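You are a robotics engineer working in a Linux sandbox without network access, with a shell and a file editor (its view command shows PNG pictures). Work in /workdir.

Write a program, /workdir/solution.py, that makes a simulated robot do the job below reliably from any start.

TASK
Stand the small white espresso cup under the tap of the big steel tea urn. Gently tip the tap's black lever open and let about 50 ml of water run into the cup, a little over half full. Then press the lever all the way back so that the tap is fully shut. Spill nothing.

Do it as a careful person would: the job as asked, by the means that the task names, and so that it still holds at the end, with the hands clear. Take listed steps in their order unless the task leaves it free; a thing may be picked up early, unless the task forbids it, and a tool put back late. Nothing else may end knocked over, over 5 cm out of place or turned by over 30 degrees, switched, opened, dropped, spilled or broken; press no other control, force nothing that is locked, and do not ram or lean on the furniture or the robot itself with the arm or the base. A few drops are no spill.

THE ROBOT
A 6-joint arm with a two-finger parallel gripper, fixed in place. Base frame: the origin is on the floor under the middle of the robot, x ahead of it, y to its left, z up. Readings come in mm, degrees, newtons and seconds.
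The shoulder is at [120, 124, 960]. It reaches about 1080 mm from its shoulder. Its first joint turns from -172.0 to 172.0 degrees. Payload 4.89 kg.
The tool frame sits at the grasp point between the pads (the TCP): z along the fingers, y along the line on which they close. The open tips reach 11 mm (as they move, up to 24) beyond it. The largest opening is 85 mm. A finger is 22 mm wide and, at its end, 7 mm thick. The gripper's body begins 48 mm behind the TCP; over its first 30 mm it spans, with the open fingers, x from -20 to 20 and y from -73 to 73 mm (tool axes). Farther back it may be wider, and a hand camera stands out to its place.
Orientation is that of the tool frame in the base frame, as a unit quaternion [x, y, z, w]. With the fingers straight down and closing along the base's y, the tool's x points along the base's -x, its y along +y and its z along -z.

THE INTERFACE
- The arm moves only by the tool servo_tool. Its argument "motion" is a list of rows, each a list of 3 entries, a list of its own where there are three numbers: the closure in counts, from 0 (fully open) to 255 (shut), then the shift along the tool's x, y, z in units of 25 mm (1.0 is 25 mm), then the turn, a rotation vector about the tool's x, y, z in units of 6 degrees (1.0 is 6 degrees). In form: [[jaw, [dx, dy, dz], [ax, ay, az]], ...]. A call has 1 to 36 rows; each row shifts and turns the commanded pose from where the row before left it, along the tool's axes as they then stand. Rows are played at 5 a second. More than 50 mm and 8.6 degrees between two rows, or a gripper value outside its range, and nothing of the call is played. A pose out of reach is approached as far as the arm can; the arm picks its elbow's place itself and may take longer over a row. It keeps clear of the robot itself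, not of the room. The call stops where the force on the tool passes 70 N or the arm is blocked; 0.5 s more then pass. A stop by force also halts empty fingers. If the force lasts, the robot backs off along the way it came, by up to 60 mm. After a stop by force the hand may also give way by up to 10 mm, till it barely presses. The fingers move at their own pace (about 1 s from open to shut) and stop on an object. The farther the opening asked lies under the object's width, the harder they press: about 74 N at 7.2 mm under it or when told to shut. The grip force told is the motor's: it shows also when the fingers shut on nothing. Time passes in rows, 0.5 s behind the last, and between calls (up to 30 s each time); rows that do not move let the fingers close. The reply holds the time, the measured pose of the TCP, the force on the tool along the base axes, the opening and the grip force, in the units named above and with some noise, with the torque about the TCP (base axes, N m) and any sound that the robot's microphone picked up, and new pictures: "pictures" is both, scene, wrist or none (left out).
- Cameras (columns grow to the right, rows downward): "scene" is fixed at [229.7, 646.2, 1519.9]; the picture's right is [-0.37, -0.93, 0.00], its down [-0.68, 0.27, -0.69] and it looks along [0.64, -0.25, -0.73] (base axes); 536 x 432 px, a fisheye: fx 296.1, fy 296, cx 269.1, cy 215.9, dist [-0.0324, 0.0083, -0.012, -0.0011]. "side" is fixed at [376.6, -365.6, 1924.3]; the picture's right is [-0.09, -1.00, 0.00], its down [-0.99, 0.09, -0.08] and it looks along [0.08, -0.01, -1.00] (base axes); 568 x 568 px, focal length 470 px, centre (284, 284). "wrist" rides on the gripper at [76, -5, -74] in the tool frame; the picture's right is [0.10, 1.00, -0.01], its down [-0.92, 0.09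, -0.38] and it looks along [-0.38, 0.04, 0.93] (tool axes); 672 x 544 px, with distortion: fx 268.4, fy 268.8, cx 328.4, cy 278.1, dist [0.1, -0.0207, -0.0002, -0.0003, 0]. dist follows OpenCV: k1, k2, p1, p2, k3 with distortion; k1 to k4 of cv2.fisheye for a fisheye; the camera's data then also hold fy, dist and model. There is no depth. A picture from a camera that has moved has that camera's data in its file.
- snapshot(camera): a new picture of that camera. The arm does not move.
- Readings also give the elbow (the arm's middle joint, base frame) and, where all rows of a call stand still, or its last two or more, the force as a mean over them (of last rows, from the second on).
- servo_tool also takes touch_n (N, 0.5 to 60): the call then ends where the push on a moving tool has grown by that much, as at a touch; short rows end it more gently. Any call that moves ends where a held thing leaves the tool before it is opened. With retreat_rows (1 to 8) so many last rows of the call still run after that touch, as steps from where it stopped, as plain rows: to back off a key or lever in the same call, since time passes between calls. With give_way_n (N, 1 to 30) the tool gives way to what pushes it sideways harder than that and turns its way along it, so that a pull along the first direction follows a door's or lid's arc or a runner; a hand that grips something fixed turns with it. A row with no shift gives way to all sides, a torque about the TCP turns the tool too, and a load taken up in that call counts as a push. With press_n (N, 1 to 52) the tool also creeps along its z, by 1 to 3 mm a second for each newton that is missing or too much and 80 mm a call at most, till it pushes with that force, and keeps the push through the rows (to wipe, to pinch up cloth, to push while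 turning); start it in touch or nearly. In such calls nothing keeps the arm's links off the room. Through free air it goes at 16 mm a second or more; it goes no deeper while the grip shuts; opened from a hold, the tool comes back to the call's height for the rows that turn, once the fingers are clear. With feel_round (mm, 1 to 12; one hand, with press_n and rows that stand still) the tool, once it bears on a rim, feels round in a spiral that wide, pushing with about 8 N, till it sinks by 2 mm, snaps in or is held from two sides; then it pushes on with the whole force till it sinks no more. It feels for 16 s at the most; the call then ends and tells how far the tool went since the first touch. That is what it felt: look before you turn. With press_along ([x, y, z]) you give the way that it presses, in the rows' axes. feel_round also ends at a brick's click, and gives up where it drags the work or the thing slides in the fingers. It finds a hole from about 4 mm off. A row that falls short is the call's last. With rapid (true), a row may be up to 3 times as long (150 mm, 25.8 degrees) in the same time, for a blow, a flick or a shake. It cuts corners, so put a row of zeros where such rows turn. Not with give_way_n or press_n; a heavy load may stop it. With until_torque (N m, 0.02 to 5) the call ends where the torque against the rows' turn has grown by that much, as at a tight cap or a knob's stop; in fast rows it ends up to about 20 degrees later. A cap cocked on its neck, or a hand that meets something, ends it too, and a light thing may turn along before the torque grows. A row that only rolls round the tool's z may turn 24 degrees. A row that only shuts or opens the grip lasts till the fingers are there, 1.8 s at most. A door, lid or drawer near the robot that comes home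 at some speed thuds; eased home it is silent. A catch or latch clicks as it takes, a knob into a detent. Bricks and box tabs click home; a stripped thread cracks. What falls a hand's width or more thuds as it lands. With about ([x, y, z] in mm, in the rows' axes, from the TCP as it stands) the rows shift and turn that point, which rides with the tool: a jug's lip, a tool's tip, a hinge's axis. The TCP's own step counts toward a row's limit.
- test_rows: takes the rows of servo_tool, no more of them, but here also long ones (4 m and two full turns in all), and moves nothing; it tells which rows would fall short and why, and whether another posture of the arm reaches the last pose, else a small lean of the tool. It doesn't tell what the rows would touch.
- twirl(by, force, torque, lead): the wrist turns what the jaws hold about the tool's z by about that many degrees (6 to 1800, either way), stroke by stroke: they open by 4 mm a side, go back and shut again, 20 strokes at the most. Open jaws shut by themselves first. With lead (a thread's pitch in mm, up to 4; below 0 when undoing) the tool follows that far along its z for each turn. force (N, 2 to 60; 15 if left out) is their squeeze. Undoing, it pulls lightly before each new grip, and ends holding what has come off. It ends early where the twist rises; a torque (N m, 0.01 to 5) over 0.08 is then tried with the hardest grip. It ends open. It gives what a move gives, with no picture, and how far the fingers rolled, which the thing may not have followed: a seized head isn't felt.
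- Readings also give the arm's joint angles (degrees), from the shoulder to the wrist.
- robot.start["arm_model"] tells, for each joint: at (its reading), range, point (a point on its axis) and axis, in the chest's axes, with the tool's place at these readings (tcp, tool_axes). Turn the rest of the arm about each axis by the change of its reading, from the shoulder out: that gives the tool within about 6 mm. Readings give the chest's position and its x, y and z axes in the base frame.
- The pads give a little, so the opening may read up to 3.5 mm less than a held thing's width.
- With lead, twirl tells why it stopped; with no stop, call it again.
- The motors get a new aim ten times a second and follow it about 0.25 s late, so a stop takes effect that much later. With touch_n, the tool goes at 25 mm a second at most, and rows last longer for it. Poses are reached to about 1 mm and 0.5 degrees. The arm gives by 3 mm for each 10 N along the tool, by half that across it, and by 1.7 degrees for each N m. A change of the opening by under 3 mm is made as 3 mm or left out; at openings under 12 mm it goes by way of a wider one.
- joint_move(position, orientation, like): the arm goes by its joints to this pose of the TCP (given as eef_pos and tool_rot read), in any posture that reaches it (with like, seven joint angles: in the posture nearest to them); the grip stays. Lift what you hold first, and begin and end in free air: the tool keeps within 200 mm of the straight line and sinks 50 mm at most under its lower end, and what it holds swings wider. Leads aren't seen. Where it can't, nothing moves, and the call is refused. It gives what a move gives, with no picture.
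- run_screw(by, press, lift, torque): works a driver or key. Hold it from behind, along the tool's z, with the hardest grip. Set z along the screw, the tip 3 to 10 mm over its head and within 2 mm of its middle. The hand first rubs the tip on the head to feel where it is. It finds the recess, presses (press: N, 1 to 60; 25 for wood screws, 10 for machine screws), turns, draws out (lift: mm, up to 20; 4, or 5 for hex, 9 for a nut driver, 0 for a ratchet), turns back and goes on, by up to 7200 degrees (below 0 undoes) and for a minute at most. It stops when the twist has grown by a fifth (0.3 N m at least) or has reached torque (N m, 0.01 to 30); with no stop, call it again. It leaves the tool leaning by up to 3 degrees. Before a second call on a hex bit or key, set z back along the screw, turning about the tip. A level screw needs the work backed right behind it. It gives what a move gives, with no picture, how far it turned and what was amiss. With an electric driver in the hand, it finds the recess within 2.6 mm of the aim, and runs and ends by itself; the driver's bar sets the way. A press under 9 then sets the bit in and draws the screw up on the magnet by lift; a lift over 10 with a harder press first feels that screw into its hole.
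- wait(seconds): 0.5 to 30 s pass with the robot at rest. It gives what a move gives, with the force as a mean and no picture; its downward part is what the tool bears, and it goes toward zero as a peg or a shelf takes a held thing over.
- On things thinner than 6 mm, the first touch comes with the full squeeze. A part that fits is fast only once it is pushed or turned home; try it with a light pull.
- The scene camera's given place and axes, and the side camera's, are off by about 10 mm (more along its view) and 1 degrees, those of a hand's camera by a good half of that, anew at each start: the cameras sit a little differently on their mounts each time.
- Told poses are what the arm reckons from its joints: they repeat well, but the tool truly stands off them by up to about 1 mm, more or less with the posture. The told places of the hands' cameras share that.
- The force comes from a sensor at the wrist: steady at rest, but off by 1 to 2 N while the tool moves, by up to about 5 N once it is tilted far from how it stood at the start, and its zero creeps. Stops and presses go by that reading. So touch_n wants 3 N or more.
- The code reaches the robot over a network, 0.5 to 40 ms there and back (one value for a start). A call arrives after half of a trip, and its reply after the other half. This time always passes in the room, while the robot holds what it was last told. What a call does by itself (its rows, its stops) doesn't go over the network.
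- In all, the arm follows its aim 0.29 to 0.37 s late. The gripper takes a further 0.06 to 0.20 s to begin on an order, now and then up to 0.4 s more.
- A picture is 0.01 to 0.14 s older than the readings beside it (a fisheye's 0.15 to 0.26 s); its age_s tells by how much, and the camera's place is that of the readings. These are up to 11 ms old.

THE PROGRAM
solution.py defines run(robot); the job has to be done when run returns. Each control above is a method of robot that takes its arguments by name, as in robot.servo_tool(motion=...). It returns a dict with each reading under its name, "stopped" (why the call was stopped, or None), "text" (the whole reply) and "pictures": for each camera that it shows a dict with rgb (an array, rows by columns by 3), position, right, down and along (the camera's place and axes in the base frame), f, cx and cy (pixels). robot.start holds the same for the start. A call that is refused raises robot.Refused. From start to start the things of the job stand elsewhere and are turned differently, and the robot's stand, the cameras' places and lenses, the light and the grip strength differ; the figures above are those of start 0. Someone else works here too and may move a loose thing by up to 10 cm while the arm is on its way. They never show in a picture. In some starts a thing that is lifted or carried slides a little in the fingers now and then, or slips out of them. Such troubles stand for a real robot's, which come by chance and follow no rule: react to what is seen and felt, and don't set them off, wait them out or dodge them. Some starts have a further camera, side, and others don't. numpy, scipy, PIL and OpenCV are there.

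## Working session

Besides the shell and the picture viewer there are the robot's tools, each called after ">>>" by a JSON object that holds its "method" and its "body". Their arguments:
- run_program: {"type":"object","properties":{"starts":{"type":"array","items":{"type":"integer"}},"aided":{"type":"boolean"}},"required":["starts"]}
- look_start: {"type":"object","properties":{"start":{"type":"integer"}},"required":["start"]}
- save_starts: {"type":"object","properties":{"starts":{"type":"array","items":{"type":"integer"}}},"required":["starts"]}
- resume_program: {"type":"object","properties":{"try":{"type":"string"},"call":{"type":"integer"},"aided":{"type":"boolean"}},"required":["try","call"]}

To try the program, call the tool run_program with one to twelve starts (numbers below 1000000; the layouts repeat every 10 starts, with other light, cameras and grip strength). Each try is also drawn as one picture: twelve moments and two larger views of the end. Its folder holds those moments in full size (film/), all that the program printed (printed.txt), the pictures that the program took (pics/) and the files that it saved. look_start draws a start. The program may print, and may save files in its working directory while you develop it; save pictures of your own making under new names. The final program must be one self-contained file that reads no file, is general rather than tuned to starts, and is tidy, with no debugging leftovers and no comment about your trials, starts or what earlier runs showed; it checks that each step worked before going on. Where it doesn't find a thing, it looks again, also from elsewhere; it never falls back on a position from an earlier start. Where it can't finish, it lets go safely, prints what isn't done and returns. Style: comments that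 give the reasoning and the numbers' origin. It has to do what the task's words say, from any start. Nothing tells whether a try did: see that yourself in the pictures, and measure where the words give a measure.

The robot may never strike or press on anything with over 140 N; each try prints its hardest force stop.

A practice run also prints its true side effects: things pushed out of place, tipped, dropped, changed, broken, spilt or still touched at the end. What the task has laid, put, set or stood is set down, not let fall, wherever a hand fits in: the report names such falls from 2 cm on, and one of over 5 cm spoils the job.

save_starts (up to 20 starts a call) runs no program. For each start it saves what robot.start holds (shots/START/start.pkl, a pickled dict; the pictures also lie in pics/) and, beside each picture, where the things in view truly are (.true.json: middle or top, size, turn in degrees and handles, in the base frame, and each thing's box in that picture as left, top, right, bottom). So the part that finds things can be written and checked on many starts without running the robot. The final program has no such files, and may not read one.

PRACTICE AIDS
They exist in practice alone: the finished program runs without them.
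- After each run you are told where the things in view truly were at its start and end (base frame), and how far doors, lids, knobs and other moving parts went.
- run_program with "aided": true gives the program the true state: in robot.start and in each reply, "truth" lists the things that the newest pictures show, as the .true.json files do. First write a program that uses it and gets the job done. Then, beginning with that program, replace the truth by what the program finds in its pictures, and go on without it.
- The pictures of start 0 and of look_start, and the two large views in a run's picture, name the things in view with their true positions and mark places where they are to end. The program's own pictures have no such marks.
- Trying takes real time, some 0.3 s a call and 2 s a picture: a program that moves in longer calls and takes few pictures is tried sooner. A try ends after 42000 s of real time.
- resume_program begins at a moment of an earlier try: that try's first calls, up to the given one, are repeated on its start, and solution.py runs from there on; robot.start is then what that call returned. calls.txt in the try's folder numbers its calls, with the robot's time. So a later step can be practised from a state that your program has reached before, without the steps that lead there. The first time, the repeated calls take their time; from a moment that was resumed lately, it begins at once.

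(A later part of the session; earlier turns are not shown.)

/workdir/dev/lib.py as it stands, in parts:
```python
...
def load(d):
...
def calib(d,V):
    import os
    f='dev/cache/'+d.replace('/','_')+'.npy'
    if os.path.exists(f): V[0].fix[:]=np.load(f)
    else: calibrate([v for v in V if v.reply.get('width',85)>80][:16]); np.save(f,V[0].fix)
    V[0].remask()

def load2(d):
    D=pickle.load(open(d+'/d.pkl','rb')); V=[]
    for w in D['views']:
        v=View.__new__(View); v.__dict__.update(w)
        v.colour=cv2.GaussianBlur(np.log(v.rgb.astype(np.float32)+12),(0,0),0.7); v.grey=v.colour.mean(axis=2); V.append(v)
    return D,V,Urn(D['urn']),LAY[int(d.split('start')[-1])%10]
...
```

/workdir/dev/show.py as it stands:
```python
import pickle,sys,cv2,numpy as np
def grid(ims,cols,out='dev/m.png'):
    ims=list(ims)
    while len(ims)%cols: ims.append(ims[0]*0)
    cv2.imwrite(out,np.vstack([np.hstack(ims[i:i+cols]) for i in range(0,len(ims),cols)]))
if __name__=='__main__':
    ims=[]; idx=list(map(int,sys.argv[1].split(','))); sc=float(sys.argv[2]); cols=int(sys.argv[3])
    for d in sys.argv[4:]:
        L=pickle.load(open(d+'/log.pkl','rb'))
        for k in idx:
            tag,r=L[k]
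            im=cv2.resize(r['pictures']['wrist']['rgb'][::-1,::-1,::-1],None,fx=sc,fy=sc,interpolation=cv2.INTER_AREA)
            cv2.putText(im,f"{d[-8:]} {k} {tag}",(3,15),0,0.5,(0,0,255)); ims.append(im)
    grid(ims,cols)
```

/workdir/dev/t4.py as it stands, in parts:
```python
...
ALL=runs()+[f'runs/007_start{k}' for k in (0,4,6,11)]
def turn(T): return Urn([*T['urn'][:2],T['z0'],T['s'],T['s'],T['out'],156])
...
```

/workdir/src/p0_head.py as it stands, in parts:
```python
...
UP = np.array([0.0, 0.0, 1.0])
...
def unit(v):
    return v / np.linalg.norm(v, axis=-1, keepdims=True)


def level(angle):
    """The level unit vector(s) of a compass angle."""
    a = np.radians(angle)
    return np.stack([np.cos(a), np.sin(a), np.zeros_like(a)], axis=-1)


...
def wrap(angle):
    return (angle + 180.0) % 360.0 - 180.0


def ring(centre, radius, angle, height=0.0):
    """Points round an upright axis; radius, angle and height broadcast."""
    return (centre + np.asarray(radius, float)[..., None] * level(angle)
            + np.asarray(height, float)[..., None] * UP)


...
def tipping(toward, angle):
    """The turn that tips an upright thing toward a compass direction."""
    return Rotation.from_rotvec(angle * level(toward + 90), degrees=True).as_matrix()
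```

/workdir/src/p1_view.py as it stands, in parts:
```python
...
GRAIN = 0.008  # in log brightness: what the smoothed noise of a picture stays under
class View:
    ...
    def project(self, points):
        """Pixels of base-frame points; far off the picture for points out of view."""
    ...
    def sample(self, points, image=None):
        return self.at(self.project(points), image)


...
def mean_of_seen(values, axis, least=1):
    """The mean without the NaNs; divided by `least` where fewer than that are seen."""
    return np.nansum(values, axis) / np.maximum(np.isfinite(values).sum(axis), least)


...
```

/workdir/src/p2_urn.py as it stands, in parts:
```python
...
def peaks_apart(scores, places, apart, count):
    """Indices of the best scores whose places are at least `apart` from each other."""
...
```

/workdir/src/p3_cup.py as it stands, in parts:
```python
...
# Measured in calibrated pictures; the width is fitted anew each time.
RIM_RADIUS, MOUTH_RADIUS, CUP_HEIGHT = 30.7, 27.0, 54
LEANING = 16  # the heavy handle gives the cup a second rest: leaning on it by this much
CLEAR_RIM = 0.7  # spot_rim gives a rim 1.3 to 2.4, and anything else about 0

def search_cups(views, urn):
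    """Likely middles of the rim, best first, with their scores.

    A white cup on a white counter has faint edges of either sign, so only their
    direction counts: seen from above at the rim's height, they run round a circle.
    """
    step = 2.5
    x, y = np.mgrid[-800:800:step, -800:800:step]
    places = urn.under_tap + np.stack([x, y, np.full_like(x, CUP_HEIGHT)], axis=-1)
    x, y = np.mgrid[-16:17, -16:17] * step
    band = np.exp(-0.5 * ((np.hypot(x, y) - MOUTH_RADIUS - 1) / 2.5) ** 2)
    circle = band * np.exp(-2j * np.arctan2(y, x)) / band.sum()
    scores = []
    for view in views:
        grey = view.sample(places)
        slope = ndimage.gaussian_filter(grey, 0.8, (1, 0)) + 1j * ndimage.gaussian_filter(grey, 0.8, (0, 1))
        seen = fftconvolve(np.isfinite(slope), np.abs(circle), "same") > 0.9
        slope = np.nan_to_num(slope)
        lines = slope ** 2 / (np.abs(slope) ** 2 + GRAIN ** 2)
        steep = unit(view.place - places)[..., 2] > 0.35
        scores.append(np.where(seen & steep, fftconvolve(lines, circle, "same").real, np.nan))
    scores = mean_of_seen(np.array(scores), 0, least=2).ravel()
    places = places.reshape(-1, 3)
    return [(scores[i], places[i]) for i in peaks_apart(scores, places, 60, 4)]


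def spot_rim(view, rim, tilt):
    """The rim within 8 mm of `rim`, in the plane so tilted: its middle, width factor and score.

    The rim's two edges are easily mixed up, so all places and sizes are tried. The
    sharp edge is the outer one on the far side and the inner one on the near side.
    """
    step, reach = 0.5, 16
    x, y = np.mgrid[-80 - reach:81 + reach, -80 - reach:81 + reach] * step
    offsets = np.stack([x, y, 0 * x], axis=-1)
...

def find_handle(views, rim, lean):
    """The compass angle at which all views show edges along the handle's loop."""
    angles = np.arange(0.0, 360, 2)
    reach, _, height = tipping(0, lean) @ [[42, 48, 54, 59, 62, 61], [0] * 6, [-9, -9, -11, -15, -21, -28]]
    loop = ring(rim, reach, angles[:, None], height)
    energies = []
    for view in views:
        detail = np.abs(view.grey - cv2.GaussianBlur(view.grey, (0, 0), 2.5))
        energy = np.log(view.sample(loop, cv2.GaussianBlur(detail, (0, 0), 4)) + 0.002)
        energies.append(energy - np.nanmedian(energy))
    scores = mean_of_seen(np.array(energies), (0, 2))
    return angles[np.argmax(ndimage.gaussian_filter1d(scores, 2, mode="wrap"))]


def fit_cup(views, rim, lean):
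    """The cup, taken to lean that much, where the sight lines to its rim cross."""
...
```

View /workdir/dev/m.png

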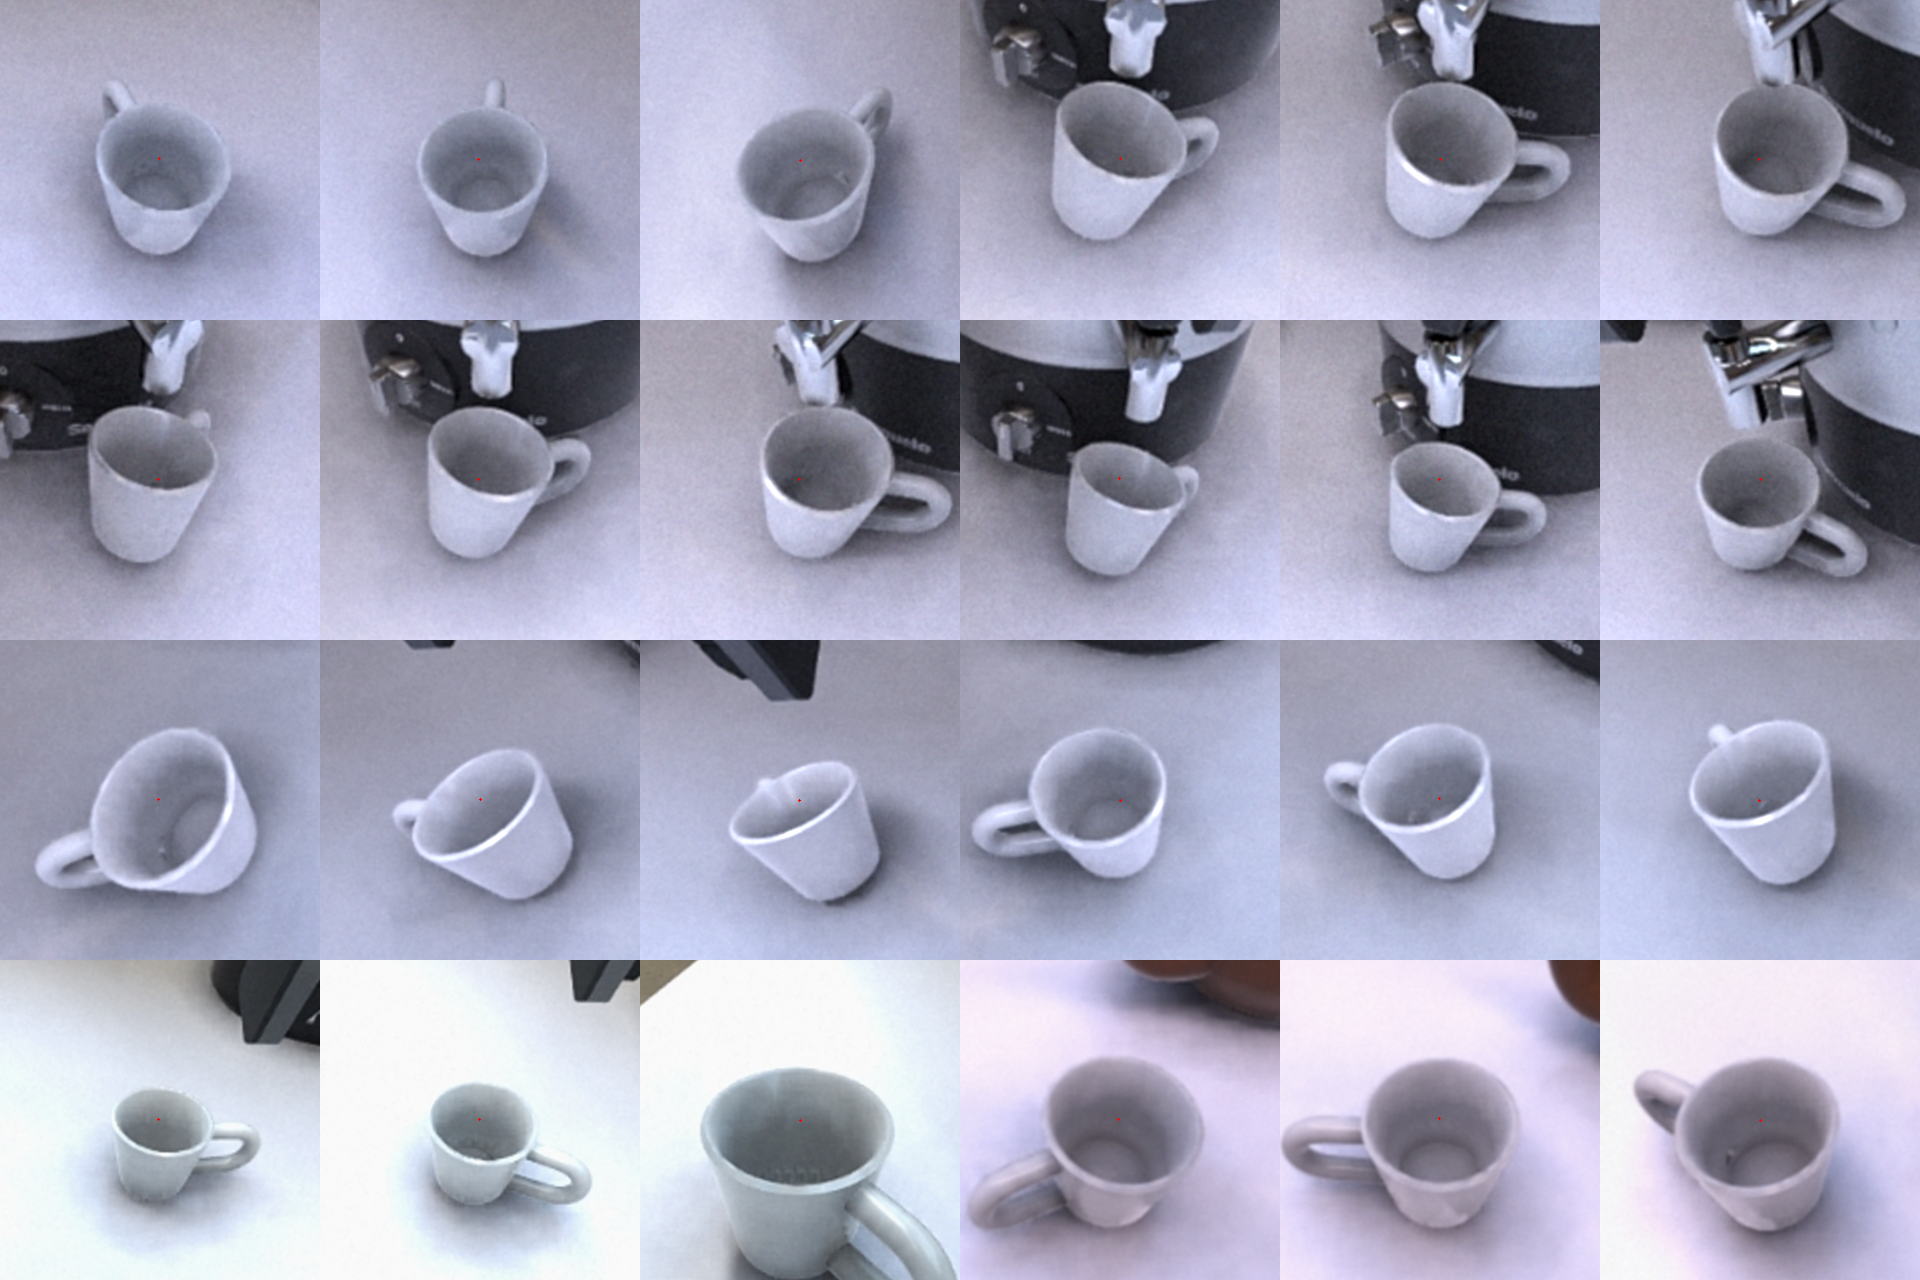

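```bash
cd /workdir && cat dev/t4.py dev/t6.py; cat > dev/t10.py <<'E'
from lib import *
# unwarp the handle plane
ims=[]
for d,k in (('runs/011_start1',15),('runs/011_start9',15),('runs/011_start9',11),('runs/011_start1',11)):
    D,V,u,T=load2(d); W=V[k:k+3]; c=fit_cup(W,search_cups(W,u)[0][1],0)
    print(d,c)
    for v in W:
        h,r=np.mgrid[10:-65:-0.2,-35:75:0.2]
        g=v.sample(ring(c.rim,r,c.handle,h)); g=np.nan_to_num((g-np.nanpercentile(g,1))/(np.nanmax(g)-np.nanpercentile(g,1)))
        im=cv2.cvtColor(np.clip(g*255,0,255).astype(np.uint8),cv2.COLOR_GRAY2BGR)
        for x in range(-30,75,10):
            for y in range(0,-65,-10): cv2.circle(im,(int((x+35)*5),int((10-y)*5)),2,(0,0,255),-1)
        ims.append(im)
grid(ims,3)
E
timeout 300 python dev/t10.py
```

```text
from lib import *
ALL=runs()+[f'runs/007_start{k}' for k in (0,4,6,11)]
def turn(T): return Urn([*T['urn'][:2],T['z0'],T['s'],T['s'],T['out'],156])
if __name__=='__main__':
  for d in ALL:
    V,T=load(d); calib(d,V); t0=time.time()
    u=turn(T)
    for tags in (('survey','urn','tap'),('urn',),('cup',)):
        c=search_cups([v for v in V if v.tag in tags],u)
        print(d[-12:],tags[0],[(round(s,2),(p-T['cup'])[:2].round()) for s,p in c[:3]],round(time.time()-t0,1))
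from lib import *
from t4 import ALL,turn
ims=[]
def rings(f,w): A=np.arange(0,360,10.); return np.r_[ring(f,RIM_RADIUS*w,A),ring(f,MOUTH_RADIUS*w,A)]
for d in ALL:
    V,T=load(d); calib(d,V); u=turn(T)
    C=[v for v in V if v.tag=='cup']
    p=search_cups(C,u)[0][1]; t0=time.time()
    f,w,sh,miss=fit_rim(C,p,3); t1=time.time()-t0
    h,sc=find_handle(C,f[:3]); o=sc[np.abs(wrap(np.arange(0,360,2)-h))>30].max()
    print(d[-12:],(f[:3]-T['cup']).round(1),round(w/T['s'],3),sh,round(miss,1),'handle',round(wrap(h-T['handle'])),round(sc.max(),2),round(o,2),round(t1,2),round(spot_rim(C[0],f+[25,0,0])[2],2))
    ims+= [overlay(v,rings(f,w),f[:3],50,3) for v in C[1:]]
grid(ims[:24],6)
runs/011_start1 namespace(rim=array([ 437.12, -492.85,  960.34]), wide=np.float64(1.0066666666666666), handle=np.float64(218.0), lean=0, score=np.float64(2.154212322941348), fits=np.True_)
runs/011_start9 namespace(rim=array([ 274.37, -407.44,  952.53]), wide=np.float64(1.0), handle=np.float64(34.0), lean=0, score=np.float64(2.062573234219934), fits=np.True_)
runs/011_start9 namespace(rim=array([ 200.99, -897.46,  965.86]), wide=np.float64(0.9366666666666666), handle=np.float64(272.0), lean=0, score=np.float64(0.0785099971508156), fits=np.False_)
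runs/011_start1 namespace(rim=array([ 416.38, -397.61,  960.1 ]), wide=np.float64(1.0100000000000002), handle=np.float64(214.0), lean=0, score=np.float64(2.2047276061702523), fits=np.True_)
```

View /workdir/dev/m.png

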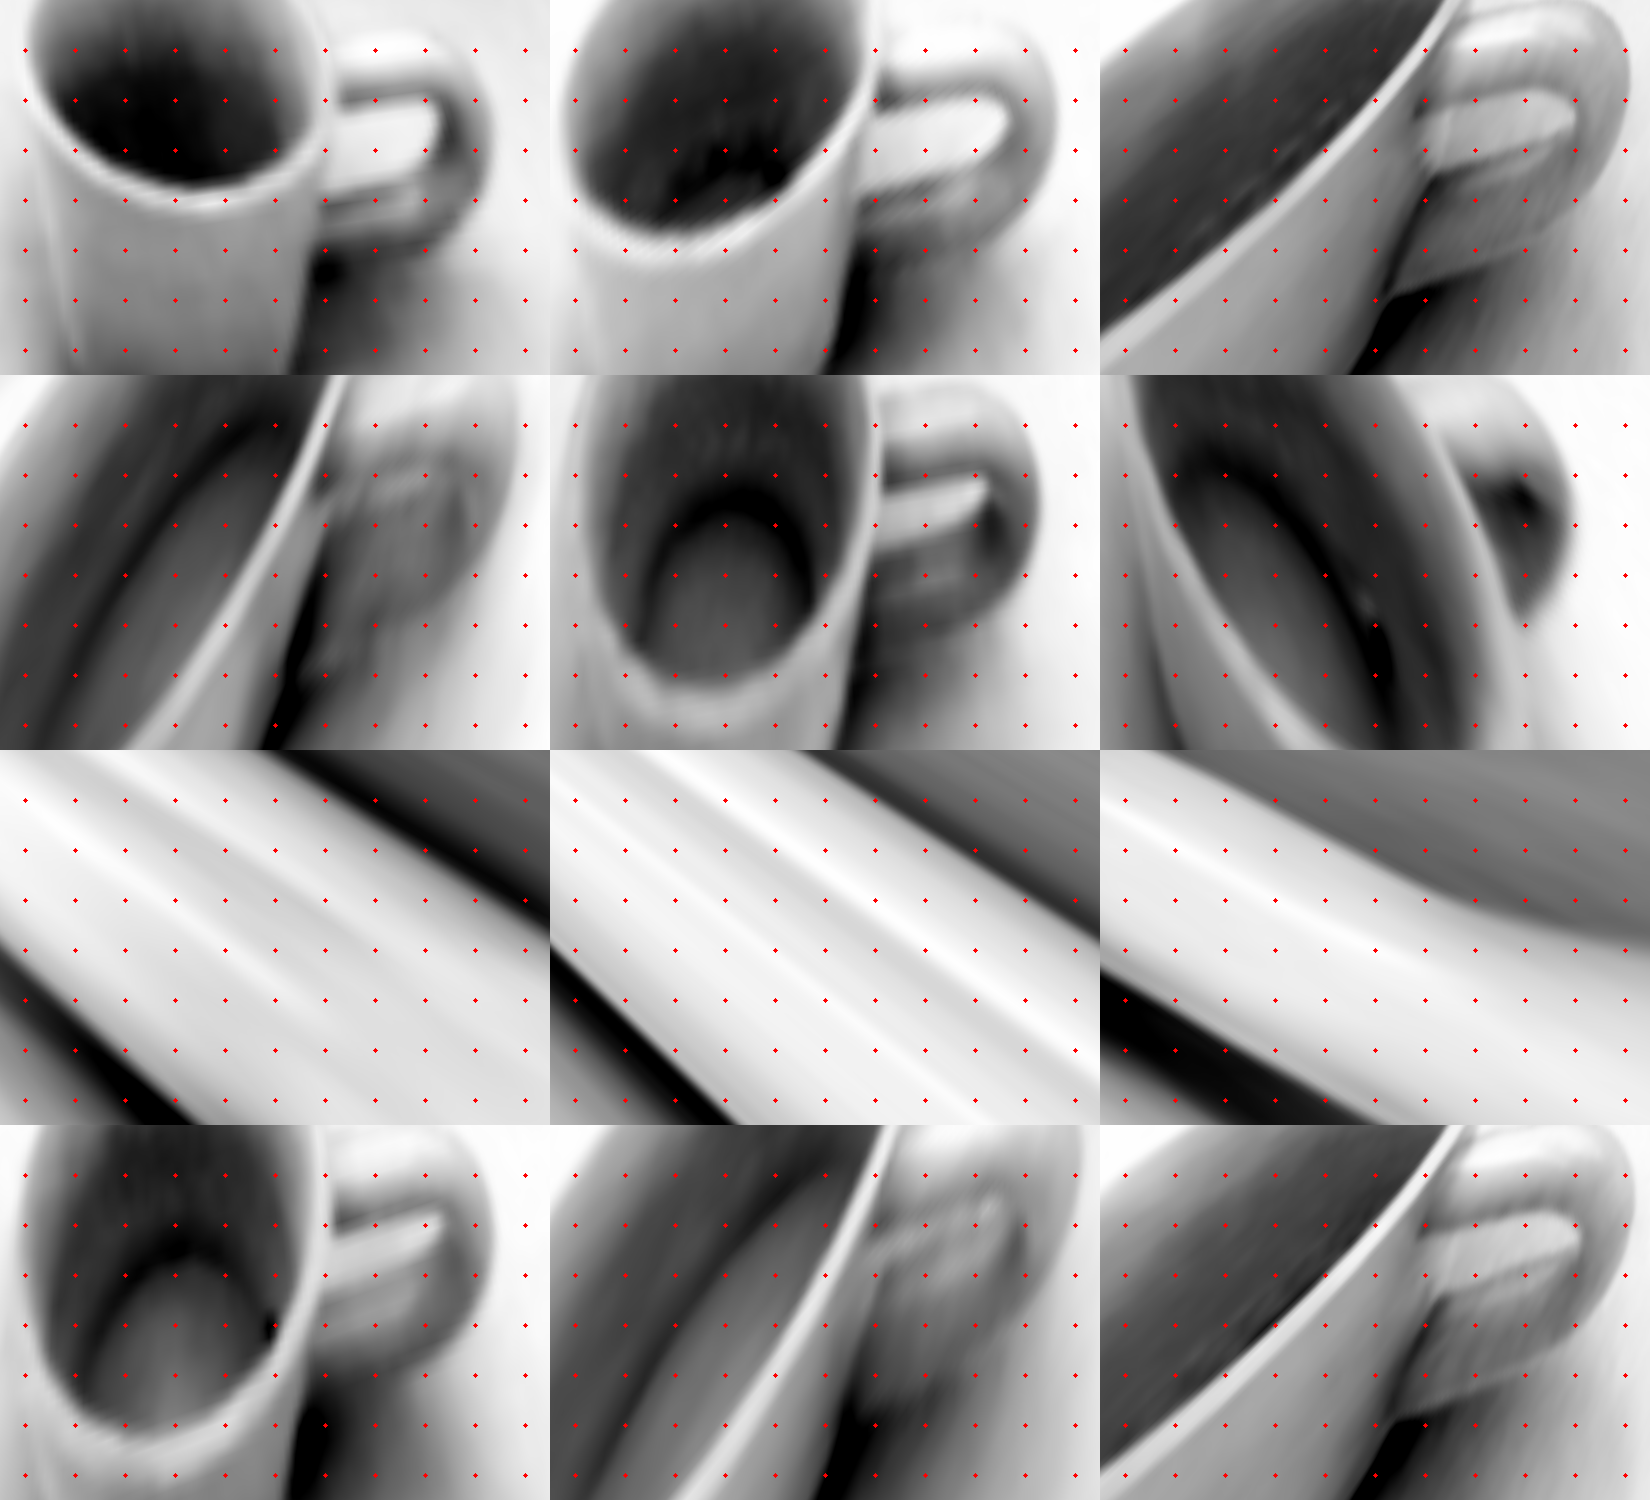

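```bash
cd /workdir && cat > dev/cupsets.py <<'E'
from lib import *
from t4 import ALL,turn
import os
def cupsets():
    S=[]
    for d in ALL:
        V,T=load(d); calib(d,V); u=turn(T)
        C=[v for v in V if v.tag=='cup']
        for v in C: v.reply=None
        S.append((d[-11:],C,u,T['handle'],0))
    for d,ks in (('runs/011_start2',((11,None,0),(15,192,16),(18,192,16),(24,192,16))),('runs/011_start16',((11,None,0),(15,73,16),(18,73,16))),('runs/011_start1',((11,None,0),(18,150,0))),('runs/011_start9',((15,None,0),(19,122,0)))):
        D,V,u,T=load2(d)
        for k,h,l in ks: S.append((d[-11:]+f' {k}',V[k:k+3],u,T['handle'] if h is None else h,l))
    return S
E
cat > dev/t11.py <<'E'
from cupsets import *
ims=[]
for name,W,u,h,l in cupsets()[:12]:
    c=fit_cup(W,search_cups(W,u)[0][1],0)
    v=max(W,key=lambda v:abs(unit(v.place-c.rim)@level(h+90)))
    hh,r=np.mgrid[10:-65:-0.25,-35:75:0.25]
    g=v.sample(ring(c.rim,r,h,hh)); g=np.nan_to_num((g-np.nanpercentile(g,1))/(np.nanmax(g)-np.nanpercentile(g,1)))
    im=cv2.cvtColor(np.clip(g*255,0,255).astype(np.uint8),cv2.COLOR_GRAY2BGR)
    for x in range(-30,75,10):
        for y in range(0,-65,-10): cv2.circle(im,(int((x+35)*4),int((10-y)*4)),2,(0,0,255),-1)
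    ims.append(im); print(name,c.wide,c.rim[2]-u.counter)
grid(ims,4)
E
timeout 500 python dev/t11.py
```

```text
/008_start1 1.0000000000000002 55.418615137905476
/008_start2 0.9800000000000001 52.57038894673781
/008_start3 1.0100000000000002 53.662414044623574
/008_start5 1.03 54.72779257152854
/008_start7 0.9700000000000001 52.28611271816146
/008_start8 0.9600000000000001 53.486166404246774
/008_start9 1.0000000000000002 56.9675190533834
008_start13 1.01 53.92204435727774
008_start14 1.0100000000000002 56.578373798200005
008_start15 1.03 54.28436738911637
008_start16 1.0066666666666668 55.20968880938972
008_start20 0.9666666666666668 54.342786811161204
```

View /workdir/dev/m.png

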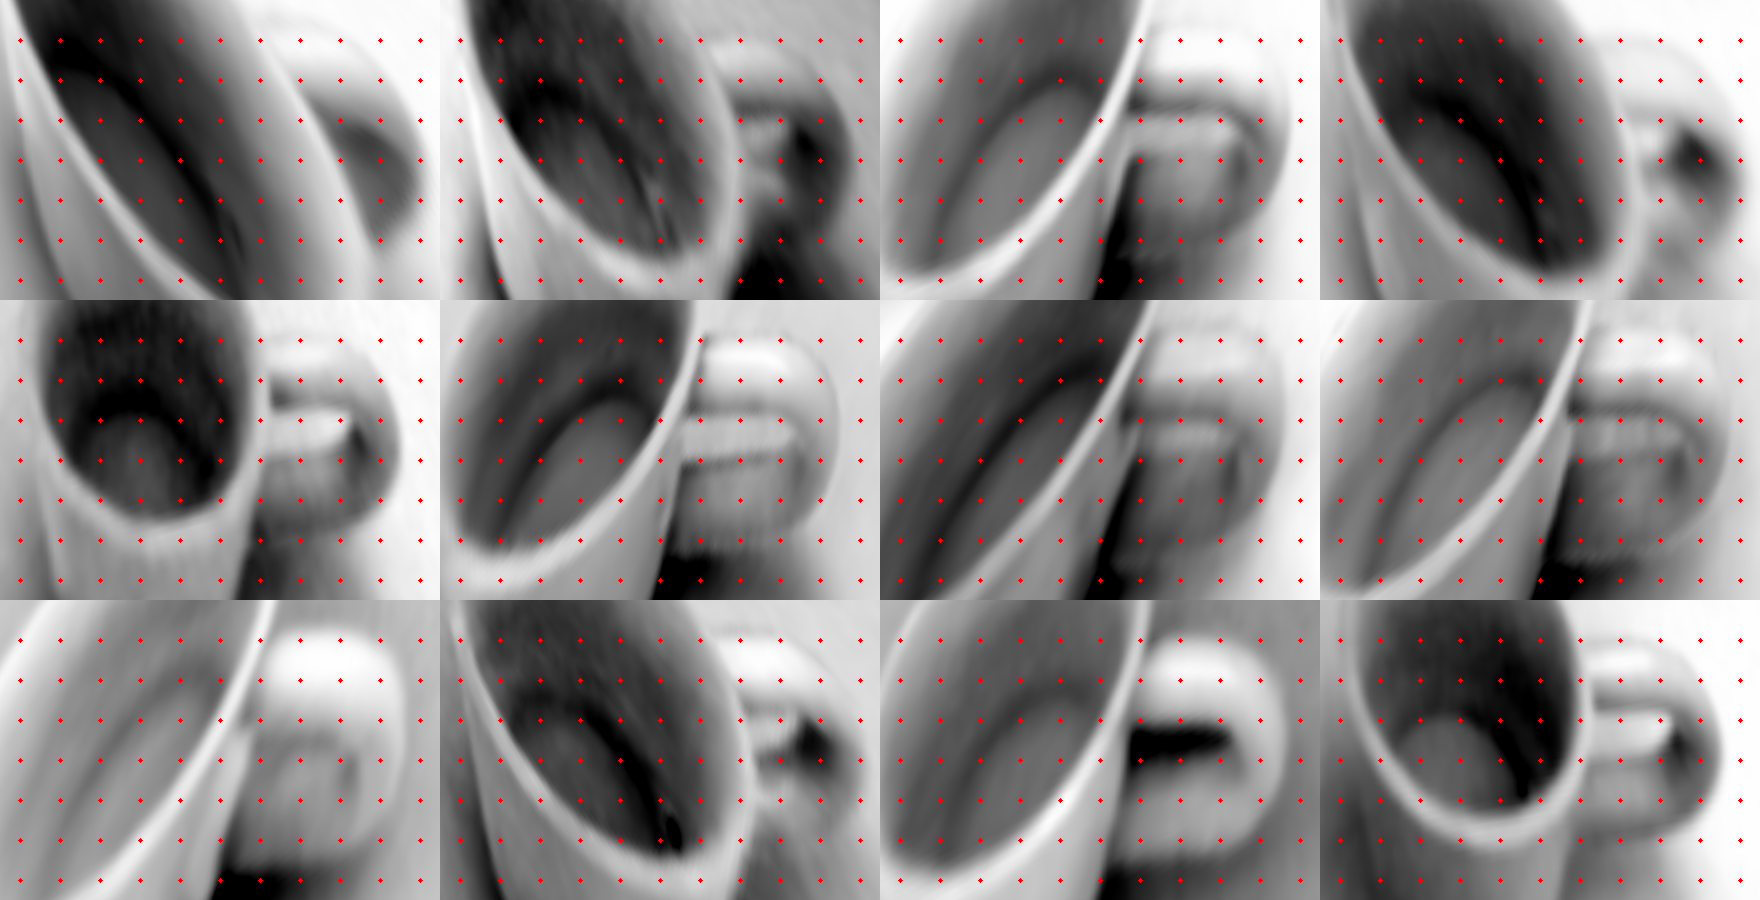

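```bash
cd /workdir && python - <<'E'
s=open('src/p3_cup.py').read()
a=s.index('def search_cups'); b=s.index('def spot_rim')
s=s[:a]+'''def edge_lines(grey):
    """The edges' directions as complex numbers of the doubled angle, which drops their sign.

    A white cup on a white counter has faint edges of either sign, so all that are
    clearer than the grain count alike.
    """
    slope = ndimage.gaussian_filter(grey, 0.8, (1, 0)) + 1j * ndimage.gaussian_filter(grey, 0.8, (0, 1))
    return slope ** 2 / (np.abs(np.nan_to_num(slope)) ** 2 + GRAIN ** 2)


def roundness(views, middle, tilt, reach):
    """Places in a plane through `middle`, and how well the views' edges run round a rim at each."""
    step = 2.5
    x, y = np.mgrid[-reach - 40:reach + 40:step, -reach - 40:reach + 40:step]
    places = middle + np.stack([x, y, 0 * x], axis=-1) @ tilt.T
    x, y = np.mgrid[-16:17, -16:17] * step
    band = np.exp(-0.5 * ((np.hypot(x, y) - MOUTH_RADIUS - 1) / 2.5) ** 2)
    circle = band * np.exp(-2j * np.arctan2(y, x)) / band.sum()
    scores = []
    for view in views:
        lines = edge_lines(view.sample(places))
        seen = fftconvolve(np.isfinite(lines), np.abs(circle), "same") > 0.9
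        steep = unit(view.place - places) @ tilt[:, 2] > 0.35
        scores.append(np.where(seen & steep, fftconvolve(np.nan_to_num(lines), circle, "same").real, np.nan))
    return places.reshape(-1, 3), mean_of_seen(np.array(scores), 0, least=2).ravel()


def search_cups(views, urn):
    """Likely middles of the rim, best first, with their scores."""
    places, scores = roundness(views, urn.under_tap + CUP_HEIGHT * UP, np.eye(3), 760)
    return [(scores[i], places[i]) for i in peaks_apart(scores, places, 60, 4)]


'''+s[b:s.index('def find_handle')]+'''def find_handle(views, rim, lean, angles):
    """That of the compass angles at which edges run along both sides of the handle's loop."""
    arc = np.radians(np.linspace(90, -90, 9))
    reach, height = np.r_[35, 39, 43 + 14.5 * np.cos(arc), 38, 33], np.r_[-9, -9, 14.5 * np.sin(arc) - 23.5, -38, -38]
    loops = rim + [ring(0, reach, angle, height) @ tipping(angle, lean).T for angle in angles]
    body = rim + ring(0, [RIM_RADIUS + 2, BOTTOM_RADIUS + 6], np.arange(0, 360, 15)[:, None],
                      [0, -CUP_HEIGHT]).reshape(-1, 3) @ tipping(np.median(angles), lean).T
    scores = []
    for view in views:
        hidden = cv2.fillConvexPoly(np.zeros(view.grey.shape), cv2.convexHull(view.project(body).astype(np.int32)), 1)
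        lines = edge_lines(view.grey) * (1 - hidden)
        across = unit(np.cross(np.gradient(loops, axis=1), loops - view.place))
        normal = unit(np.gradient(view.project(loops), axis=1) + 1e-9) @ [1, -1j]
        for side in (-4.5, 4.5):
            scores.append((view.sample(loops + side * across, lines) / normal ** 2).real)
    scores = ndimage.gaussian_filter1d(np.nansum(scores, axis=(0, 2)), 1, mode="wrap")
    return angles[np.argmax(scores)], scores


def fit_cup(views, rim, lean, handle):
    """The cup, taken to lean that much toward about `handle`, where the sight lines to its rim cross."""
    expected, angles = rim[2], handle + (np.arange(-40.0, 41, 2) if lean else np.arange(0.0, 360, 2))
    for _ in range(3 if lean else 2):
        spots, wides, scores = map(np.array, zip(*[spot_rim(view, rim, tipping(handle, lean)) for view in views]))
        sights = unit(spots - [view.place for view in views])

        def misses(middle):
            return np.cross(middle - spots, sights)

        rim = least_squares(lambda m: np.r_[misses(m).ravel() / 0.5, (m[2] - expected) / 3], rim).x
        handle, hs = find_handle(views, rim, lean, angles)
    fits = scores.min() > CLEAR_RIM and np.abs(misses(rim)).max() < 2.5 and abs(rim[2] - expected) < 10
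    return SimpleNamespace(rim=rim, wide=wides.mean(), handle=handle, lean=lean, score=scores.mean(), fits=fits, hs=(hs.max(), hs[np.abs(wrap(angles-handle))>16].max()))


def measure_cup(views, rim):
    """The cup near `rim`, standing or leaning, whichever fits better; None if the views don't agree on it."""
    leanings = []
    for toward in range(0, 360, 10):
        for rise in (-3, 3, 9):
            places, scores = roundness(views, rim + rise * UP, tipping(toward, LEANING), 25)
            leanings.append((scores.max(), places[np.argmax(scores)], LEANING, toward))
    cups = fit_cup(views, rim, 0, 0), fit_cup(views, *max(leanings, key=first_of)[1:])
    print(max(leanings, key=first_of), [(c.rim.round(1),round(c.wide,2),c.handle,round(c.score,2),bool(c.fits),np.round(c.hs)) for c in cups])
    cup = max(cups, key=lambda cup: cup.score)
    return cup if cup.fits else None
'''
s=s.replace("RIM_RADIUS, MOUTH_RADIUS, CUP_HEIGHT = 30.7, 27.0, 54","RIM_RADIUS, MOUTH_RADIUS, BOTTOM_RADIUS, CUP_HEIGHT = 30.7, 27.0, 18.0, 54")
open('src/p3_cup.py','w').write(s)
E
cat > dev/t12.py <<'E'
from cupsets import *
np.set_printoptions(legacy='1.25')
for name,W,u,h,l in cupsets():
    p=search_cups(W,u)[0]; t0=time.time()
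    c=measure_cup(W,p[1])
    print('    ',name,round(p[0],2),l,round(h%360),'->',c and (c.lean,round(wrap(c.handle-h)),round(c.rim[2]-u.counter,1)),round(time.time()-t0,1))
E
timeout 560 python dev/t12.py
```

```text
(0.8673130388872939, array([ 419.5, -399. ,  956. ]), 16, 190) [(array([ 417.5, -397.8,  960.4]), 1.0, 224.0, 1.96, True, array([20.,  4.])), (array([ 420.4, -398.2,  953.1]), 0.95, 220.0, 1.56, True, array([ 13., -10.]))]
     /008_start1 0.88 0 222 -> (0, 2, 55.4) 2.1
(0.8100937887146643, array([ 630.49, -530.47,  924.76]), 16, 290) [(array([ 630.4, -530.8,  926.6]), 0.98, 308.0, 1.61, True, array([22., -0.])), (array([ 627.5, -528.6,  925.1]), 0.94, 320.0, 1.22, True, array([-4., -5.]))]
     /008_start2 0.74 0 309 -> (0, -1, 52.6) 1.9
(0.8308770515909826, array([ 417.5, -312.5,  968. ]), 16, 180) [(array([ 418. , -310.8,  970.7]), 1.01, 38.0, 1.81, True, array([20.,  4.])), (array([ 420.6, -310.7,  965.6]), 0.98, 218.0, 1.57, True, array([-12., -13.]))]
     /008_start3 0.86 0 39 -> (0, -1, 53.7) 2.0
(0.8598754383350449, array([ 435.5, -463.5,  968. ]), 16, 220) [(array([ 435. , -464. ,  971.7]), 1.03, 316.0, 1.77, True, array([17., -6.])), (array([ 437.4, -462.5,  965.7]), 0.96, 224.0, 1.43, True, array([ -9., -14.]))]
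     /008_start5 0.89 0 317 -> (0, -1, 54.7) 1.9
(0.8373190985944227, array([ 322., -501.,  934.]), 16, 180) [(array([ 321.8, -501. ,  935.3]), 0.97, 68.0, 1.84, True, array([39.,  4.])), (array([ 324.1, -500.4,  930.2]), 0.92, 210.0, 1.55, True, array([ -5., -16.]))]
     /008_start7 0.85 0 69 -> (0, -1, 52.3) 2.1
(0.8075420733710718, array([ 688., -394.,  935.]), 16, 270) [(array([ 686.7, -393.8,  937.5]), 0.96, 138.0, 1.84, True, array([46., 15.])), (array([ 684.9, -391.4,  934. ]), 0.92, 296.0, 1.4, True, array([-6., -7.]))]
     /008_start8 0.78 0 137 -> (0, 1, 53.5) 2.0
(0.8448166378305985, array([ 276.43, -409.04,  947.6 ]), 16, 210) [(array([ 274.1, -407.6,  953. ]), 1.0, 28.0, 1.99, True, array([24.,  9.])), (array([ 277.3, -407.1,  946.1]), 0.93, 210.0, 1.4, True, array([-1., -5.]))]
     /008_start9 0.87 0 28 -> (0, 0, 57.0) 2.0
(0.8460955756618124, array([ 417.5, -312.5,  968. ]), 16, 180) [(array([ 417.4, -311.6,  970.9]), 1.01, 40.0, 1.81, True, array([23.,  5.])), (array([ 417.9, -311.7,  968.8]), 0.95, 156.0, 1.63, True, array([ -9., -12.]))]
     008_start13 0.87 0 39 -> (0, 1, 53.9) 1.9
(0.8322077770466446, array([ 792. , -354.5,  950. ]), 16, 30) [(array([ 794.1, -353.6,  955.6]), 1.01, 58.0, 1.89, True, array([31.,  7.])), (array([ 793.2, -355.4,  950.6]), 0.96, 64.0, 1.18, True, array([14.,  7.]))]
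     008_start14 0.85 0 58 -> (0, 0, 56.6) 1.9
(0.8488765201635015, array([ 435.5, -463.5,  968. ]), 16, 240) [(array([ 435.9, -464.2,  971.3]), 1.03, 316.0, 1.76, True, array([19., -5.])), (array([ 438.6, -464. ,  965.3]), 0.98, 216.0, 1.44, True, array([-7., -9.]))]
     008_start15 0.88 0 317 -> (0, -1, 54.3) 1.9
(0.8620784726421574, array([595.39,  14.07, 941.06]), 16, 330) [(array([597.5,  15.3, 946.2]), 1.01, 74.0, 2.13, True, array([32.,  9.])), (array([595.3,  17.6, 940.1]), 0.92, 312.0, 1.47, True, array([-7., -9.]))]
     008_start16 0.8 0 73 -> (0, 1, 55.2) 1.8
(0.8598824426655941, array([ 542.5, -561. ,  934. ]), 16, 260) [(array([ 542.2, -560.7,  937.3]), 0.97, 74.0, 2.03, True, array([38.,  1.])), (array([ 543.8, -558.6,  931.1]), 0.91, 248.0, 1.61, True, array([-2., -3.]))]
     008_start20 0.84 0 75 -> (0, -1, 54.3) 1.8
(0.828469555542311, array([ 545.  , -558.6 ,  934.69]), 16, 270) [(array([ 543.1, -560. ,  936.2]), 0.97, 74.0, 1.68, True, array([37.,  2.])), (array([ 541.9, -557.1,  932.1]), 0.91, 296.0, 1.33, True, array([-6., -7.]))]
     /007_start0 0.8 0 75 -> (0, -1, 53.2) 1.8
(0.8171130864634292, array([ 789.54, -354.48,  950.34]), 16, 30) [(array([ 793.1, -353. ,  952.5]), 1.01, 58.0, 1.77, True, array([27.,  6.])), (array([ 792.6, -355.4,  946.4]), 0.96, 64.0, 1.22, True, array([8., 2.]))]
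     /007_start4 0.82 0 58 -> (0, 0, 53.5) 1.8
(0.8347032624007872, array([597.93,  14.04, 941.4 ]), 16, 330) [(array([598.2,  15.7, 944.6]), 0.98, 74.0, 1.56, True, array([28.,  7.])), (array([595.7,  17.9, 941.9]), 0.92, 306.0, 1.36, True, array([-4., -5.]))]
     /007_start6 0.78 0 73 -> (0, 1, 53.6) 1.8
(0.8583100831764923, array([ 419.5, -396.5,  956. ]), 16, 190) [(array([ 416.9, -397.4,  958.4]), 1.01, 224.0, 2.09, True, array([22.,  2.])), (array([ 419.9, -397.4,  951.8]), 0.96, 220.0, 1.54, True, array([ 8., -9.]))]
     007_start11 0.86 0 222 -> (0, 2, 53.4) 1.8
(0.8387118320050653, array([ 630.56, -530.06,  924.38]), 16, 250) [(array([ 629.9, -530.3,  926.2]), 0.98, 308.0, 1.63, True, array([17., -0.])), (array([ 628.5, -526.7,  923.6]), 0.93, 288.0, 1.26, True, array([-1., -7.]))]
     /011_start2 11 0.77 0 309 -> (0, -1, 52.2) 1.8
(0.716498508102362, array([ 473.32, -682.6 ,  928.95]), 16, 190) [(array([ 473.3, -656.9,  947.1]), 1.01, 200.0, 0.06, False, array([25., 11.])), (array([ 473.7, -681. ,  929.8]), 0.96, 188.0, 2.13, True, array([30., 12.]))]
     /011_start2 15 0.62 16 192 -> (16, -4, 55.8) 1.8
(0.6876383556284553, array([ 473.51, -682.57,  927.6 ]), 16, 190) [(array([ 477.5, -681.5,  922.7]), 0.98, 186.0, 0.4, False, array([27., 11.])), (array([ 473.9, -681.4,  929.5]), 0.97, 188.0, 2.12, True, array([22.,  5.]))]
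     /011_start2 18 0.57 16 192 -> (16, -4, 55.5) 1.9
(0.7441238215071512, array([ 473.2 , -682.59,  929.73]), 16, 200) [(array([ 471.4, -679.1,  932.2]), 0.91, 180.0, 0.86, False, array([19.,  3.])), (array([ 473.3, -680.2,  931.8]), 0.95, 188.0, 1.96, True, array([34., 12.]))]
     /011_start2 24 0.55 16 192 -> (16, -4, 57.8) 1.9
(0.8327894741198207, array([596.38,  14.59, 940.52]), 16, 330) [(array([596.7,  13.8, 945.4]), 1.02, 74.0, 2.07, True, array([32.,  9.])), (array([593.7,  13.5, 940.8]), 0.97, 366.0, 1.38, True, array([-1., -2.]))]
     011_start16 11 0.81 0 73 -> (0, 1, 56.3) 1.9
(0.7214986028249268, array([598.97,  99.84, 948.06]), 16, 60) [(array([598.2, 104.8, 954.6]), 0.99, 90.0, 1.08, False, array([6., 3.])), (array([601.2, 103.9, 947.1]), 1.01, 74.0, 2.08, True, array([9., 6.]))]
     011_start16 15 0.57 16 73 -> (16, 1, 58.0) 1.8
(0.7690922999399895, array([601.04, 101.75, 942.82]), 16, 50) [(array([604.3, 101.6, 936.5]), 1.0, 78.0, 0.37, False, array([25.,  6.])), (array([601.1, 102.7, 948.2]), 1.02, 74.0, 2.13, True, array([21.,  4.]))]
     011_start16 18 0.64 16 73 -> (16, 1, 59.0) 1.8
(0.8510976027285099, array([ 419.84, -397.92,  956.27]), 16, 110) [(array([ 416.4, -397.6,  960.1]), 1.01, 218.0, 2.2, True, array([29., 14.])), (array([ 419.8, -399.8,  953.7]), 0.94, 100.0, 1.56, True, array([-8., -9.]))]
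     /011_start1 11 0.9 0 222 -> (0, -4, 55.1) 1.8
(0.7695369788730216, array([ 362.38, -720.64,  957.4 ]), 16, 280) [(array([ 362.2, -722.6,  961.8]), 1.03, 150.0, 2.46, True, array([26., 14.])), (array([ 360.8, -718.1,  957.9]), 0.95, 292.0, 1.3, True, array([5., 0.]))]
     /011_start1 18 0.77 0 150 -> (0, 0, 56.7) 1.8
(0.8531809911126649, array([ 275.35, -408.28,  948.15]), 16, 220) [(array([ 274.4, -407.4,  952.5]), 1.0, 28.0, 2.06, True, array([24.,  5.])), (array([ 277.7, -407.3,  945.9]), 0.93, 206.0, 1.5, True, array([-4., -5.]))]
     /011_start9 15 0.87 0 28 -> (0, 0, 55.4) 1.8
(0.7976187440191201, array([ 367.85, -708.37,  948.84]), 16, 270) [(array([ 369.4, -710.6,  952.2]), 1.01, 124.0, 2.56, True, array([28., 15.])), (array([ 367.4, -706.2,  948.2]), 0.92, 294.0, 1.2, True, array([4., 2.]))]
     /011_start9 19 0.77 0 122 -> (0, 2, 55.0) 1.8
```

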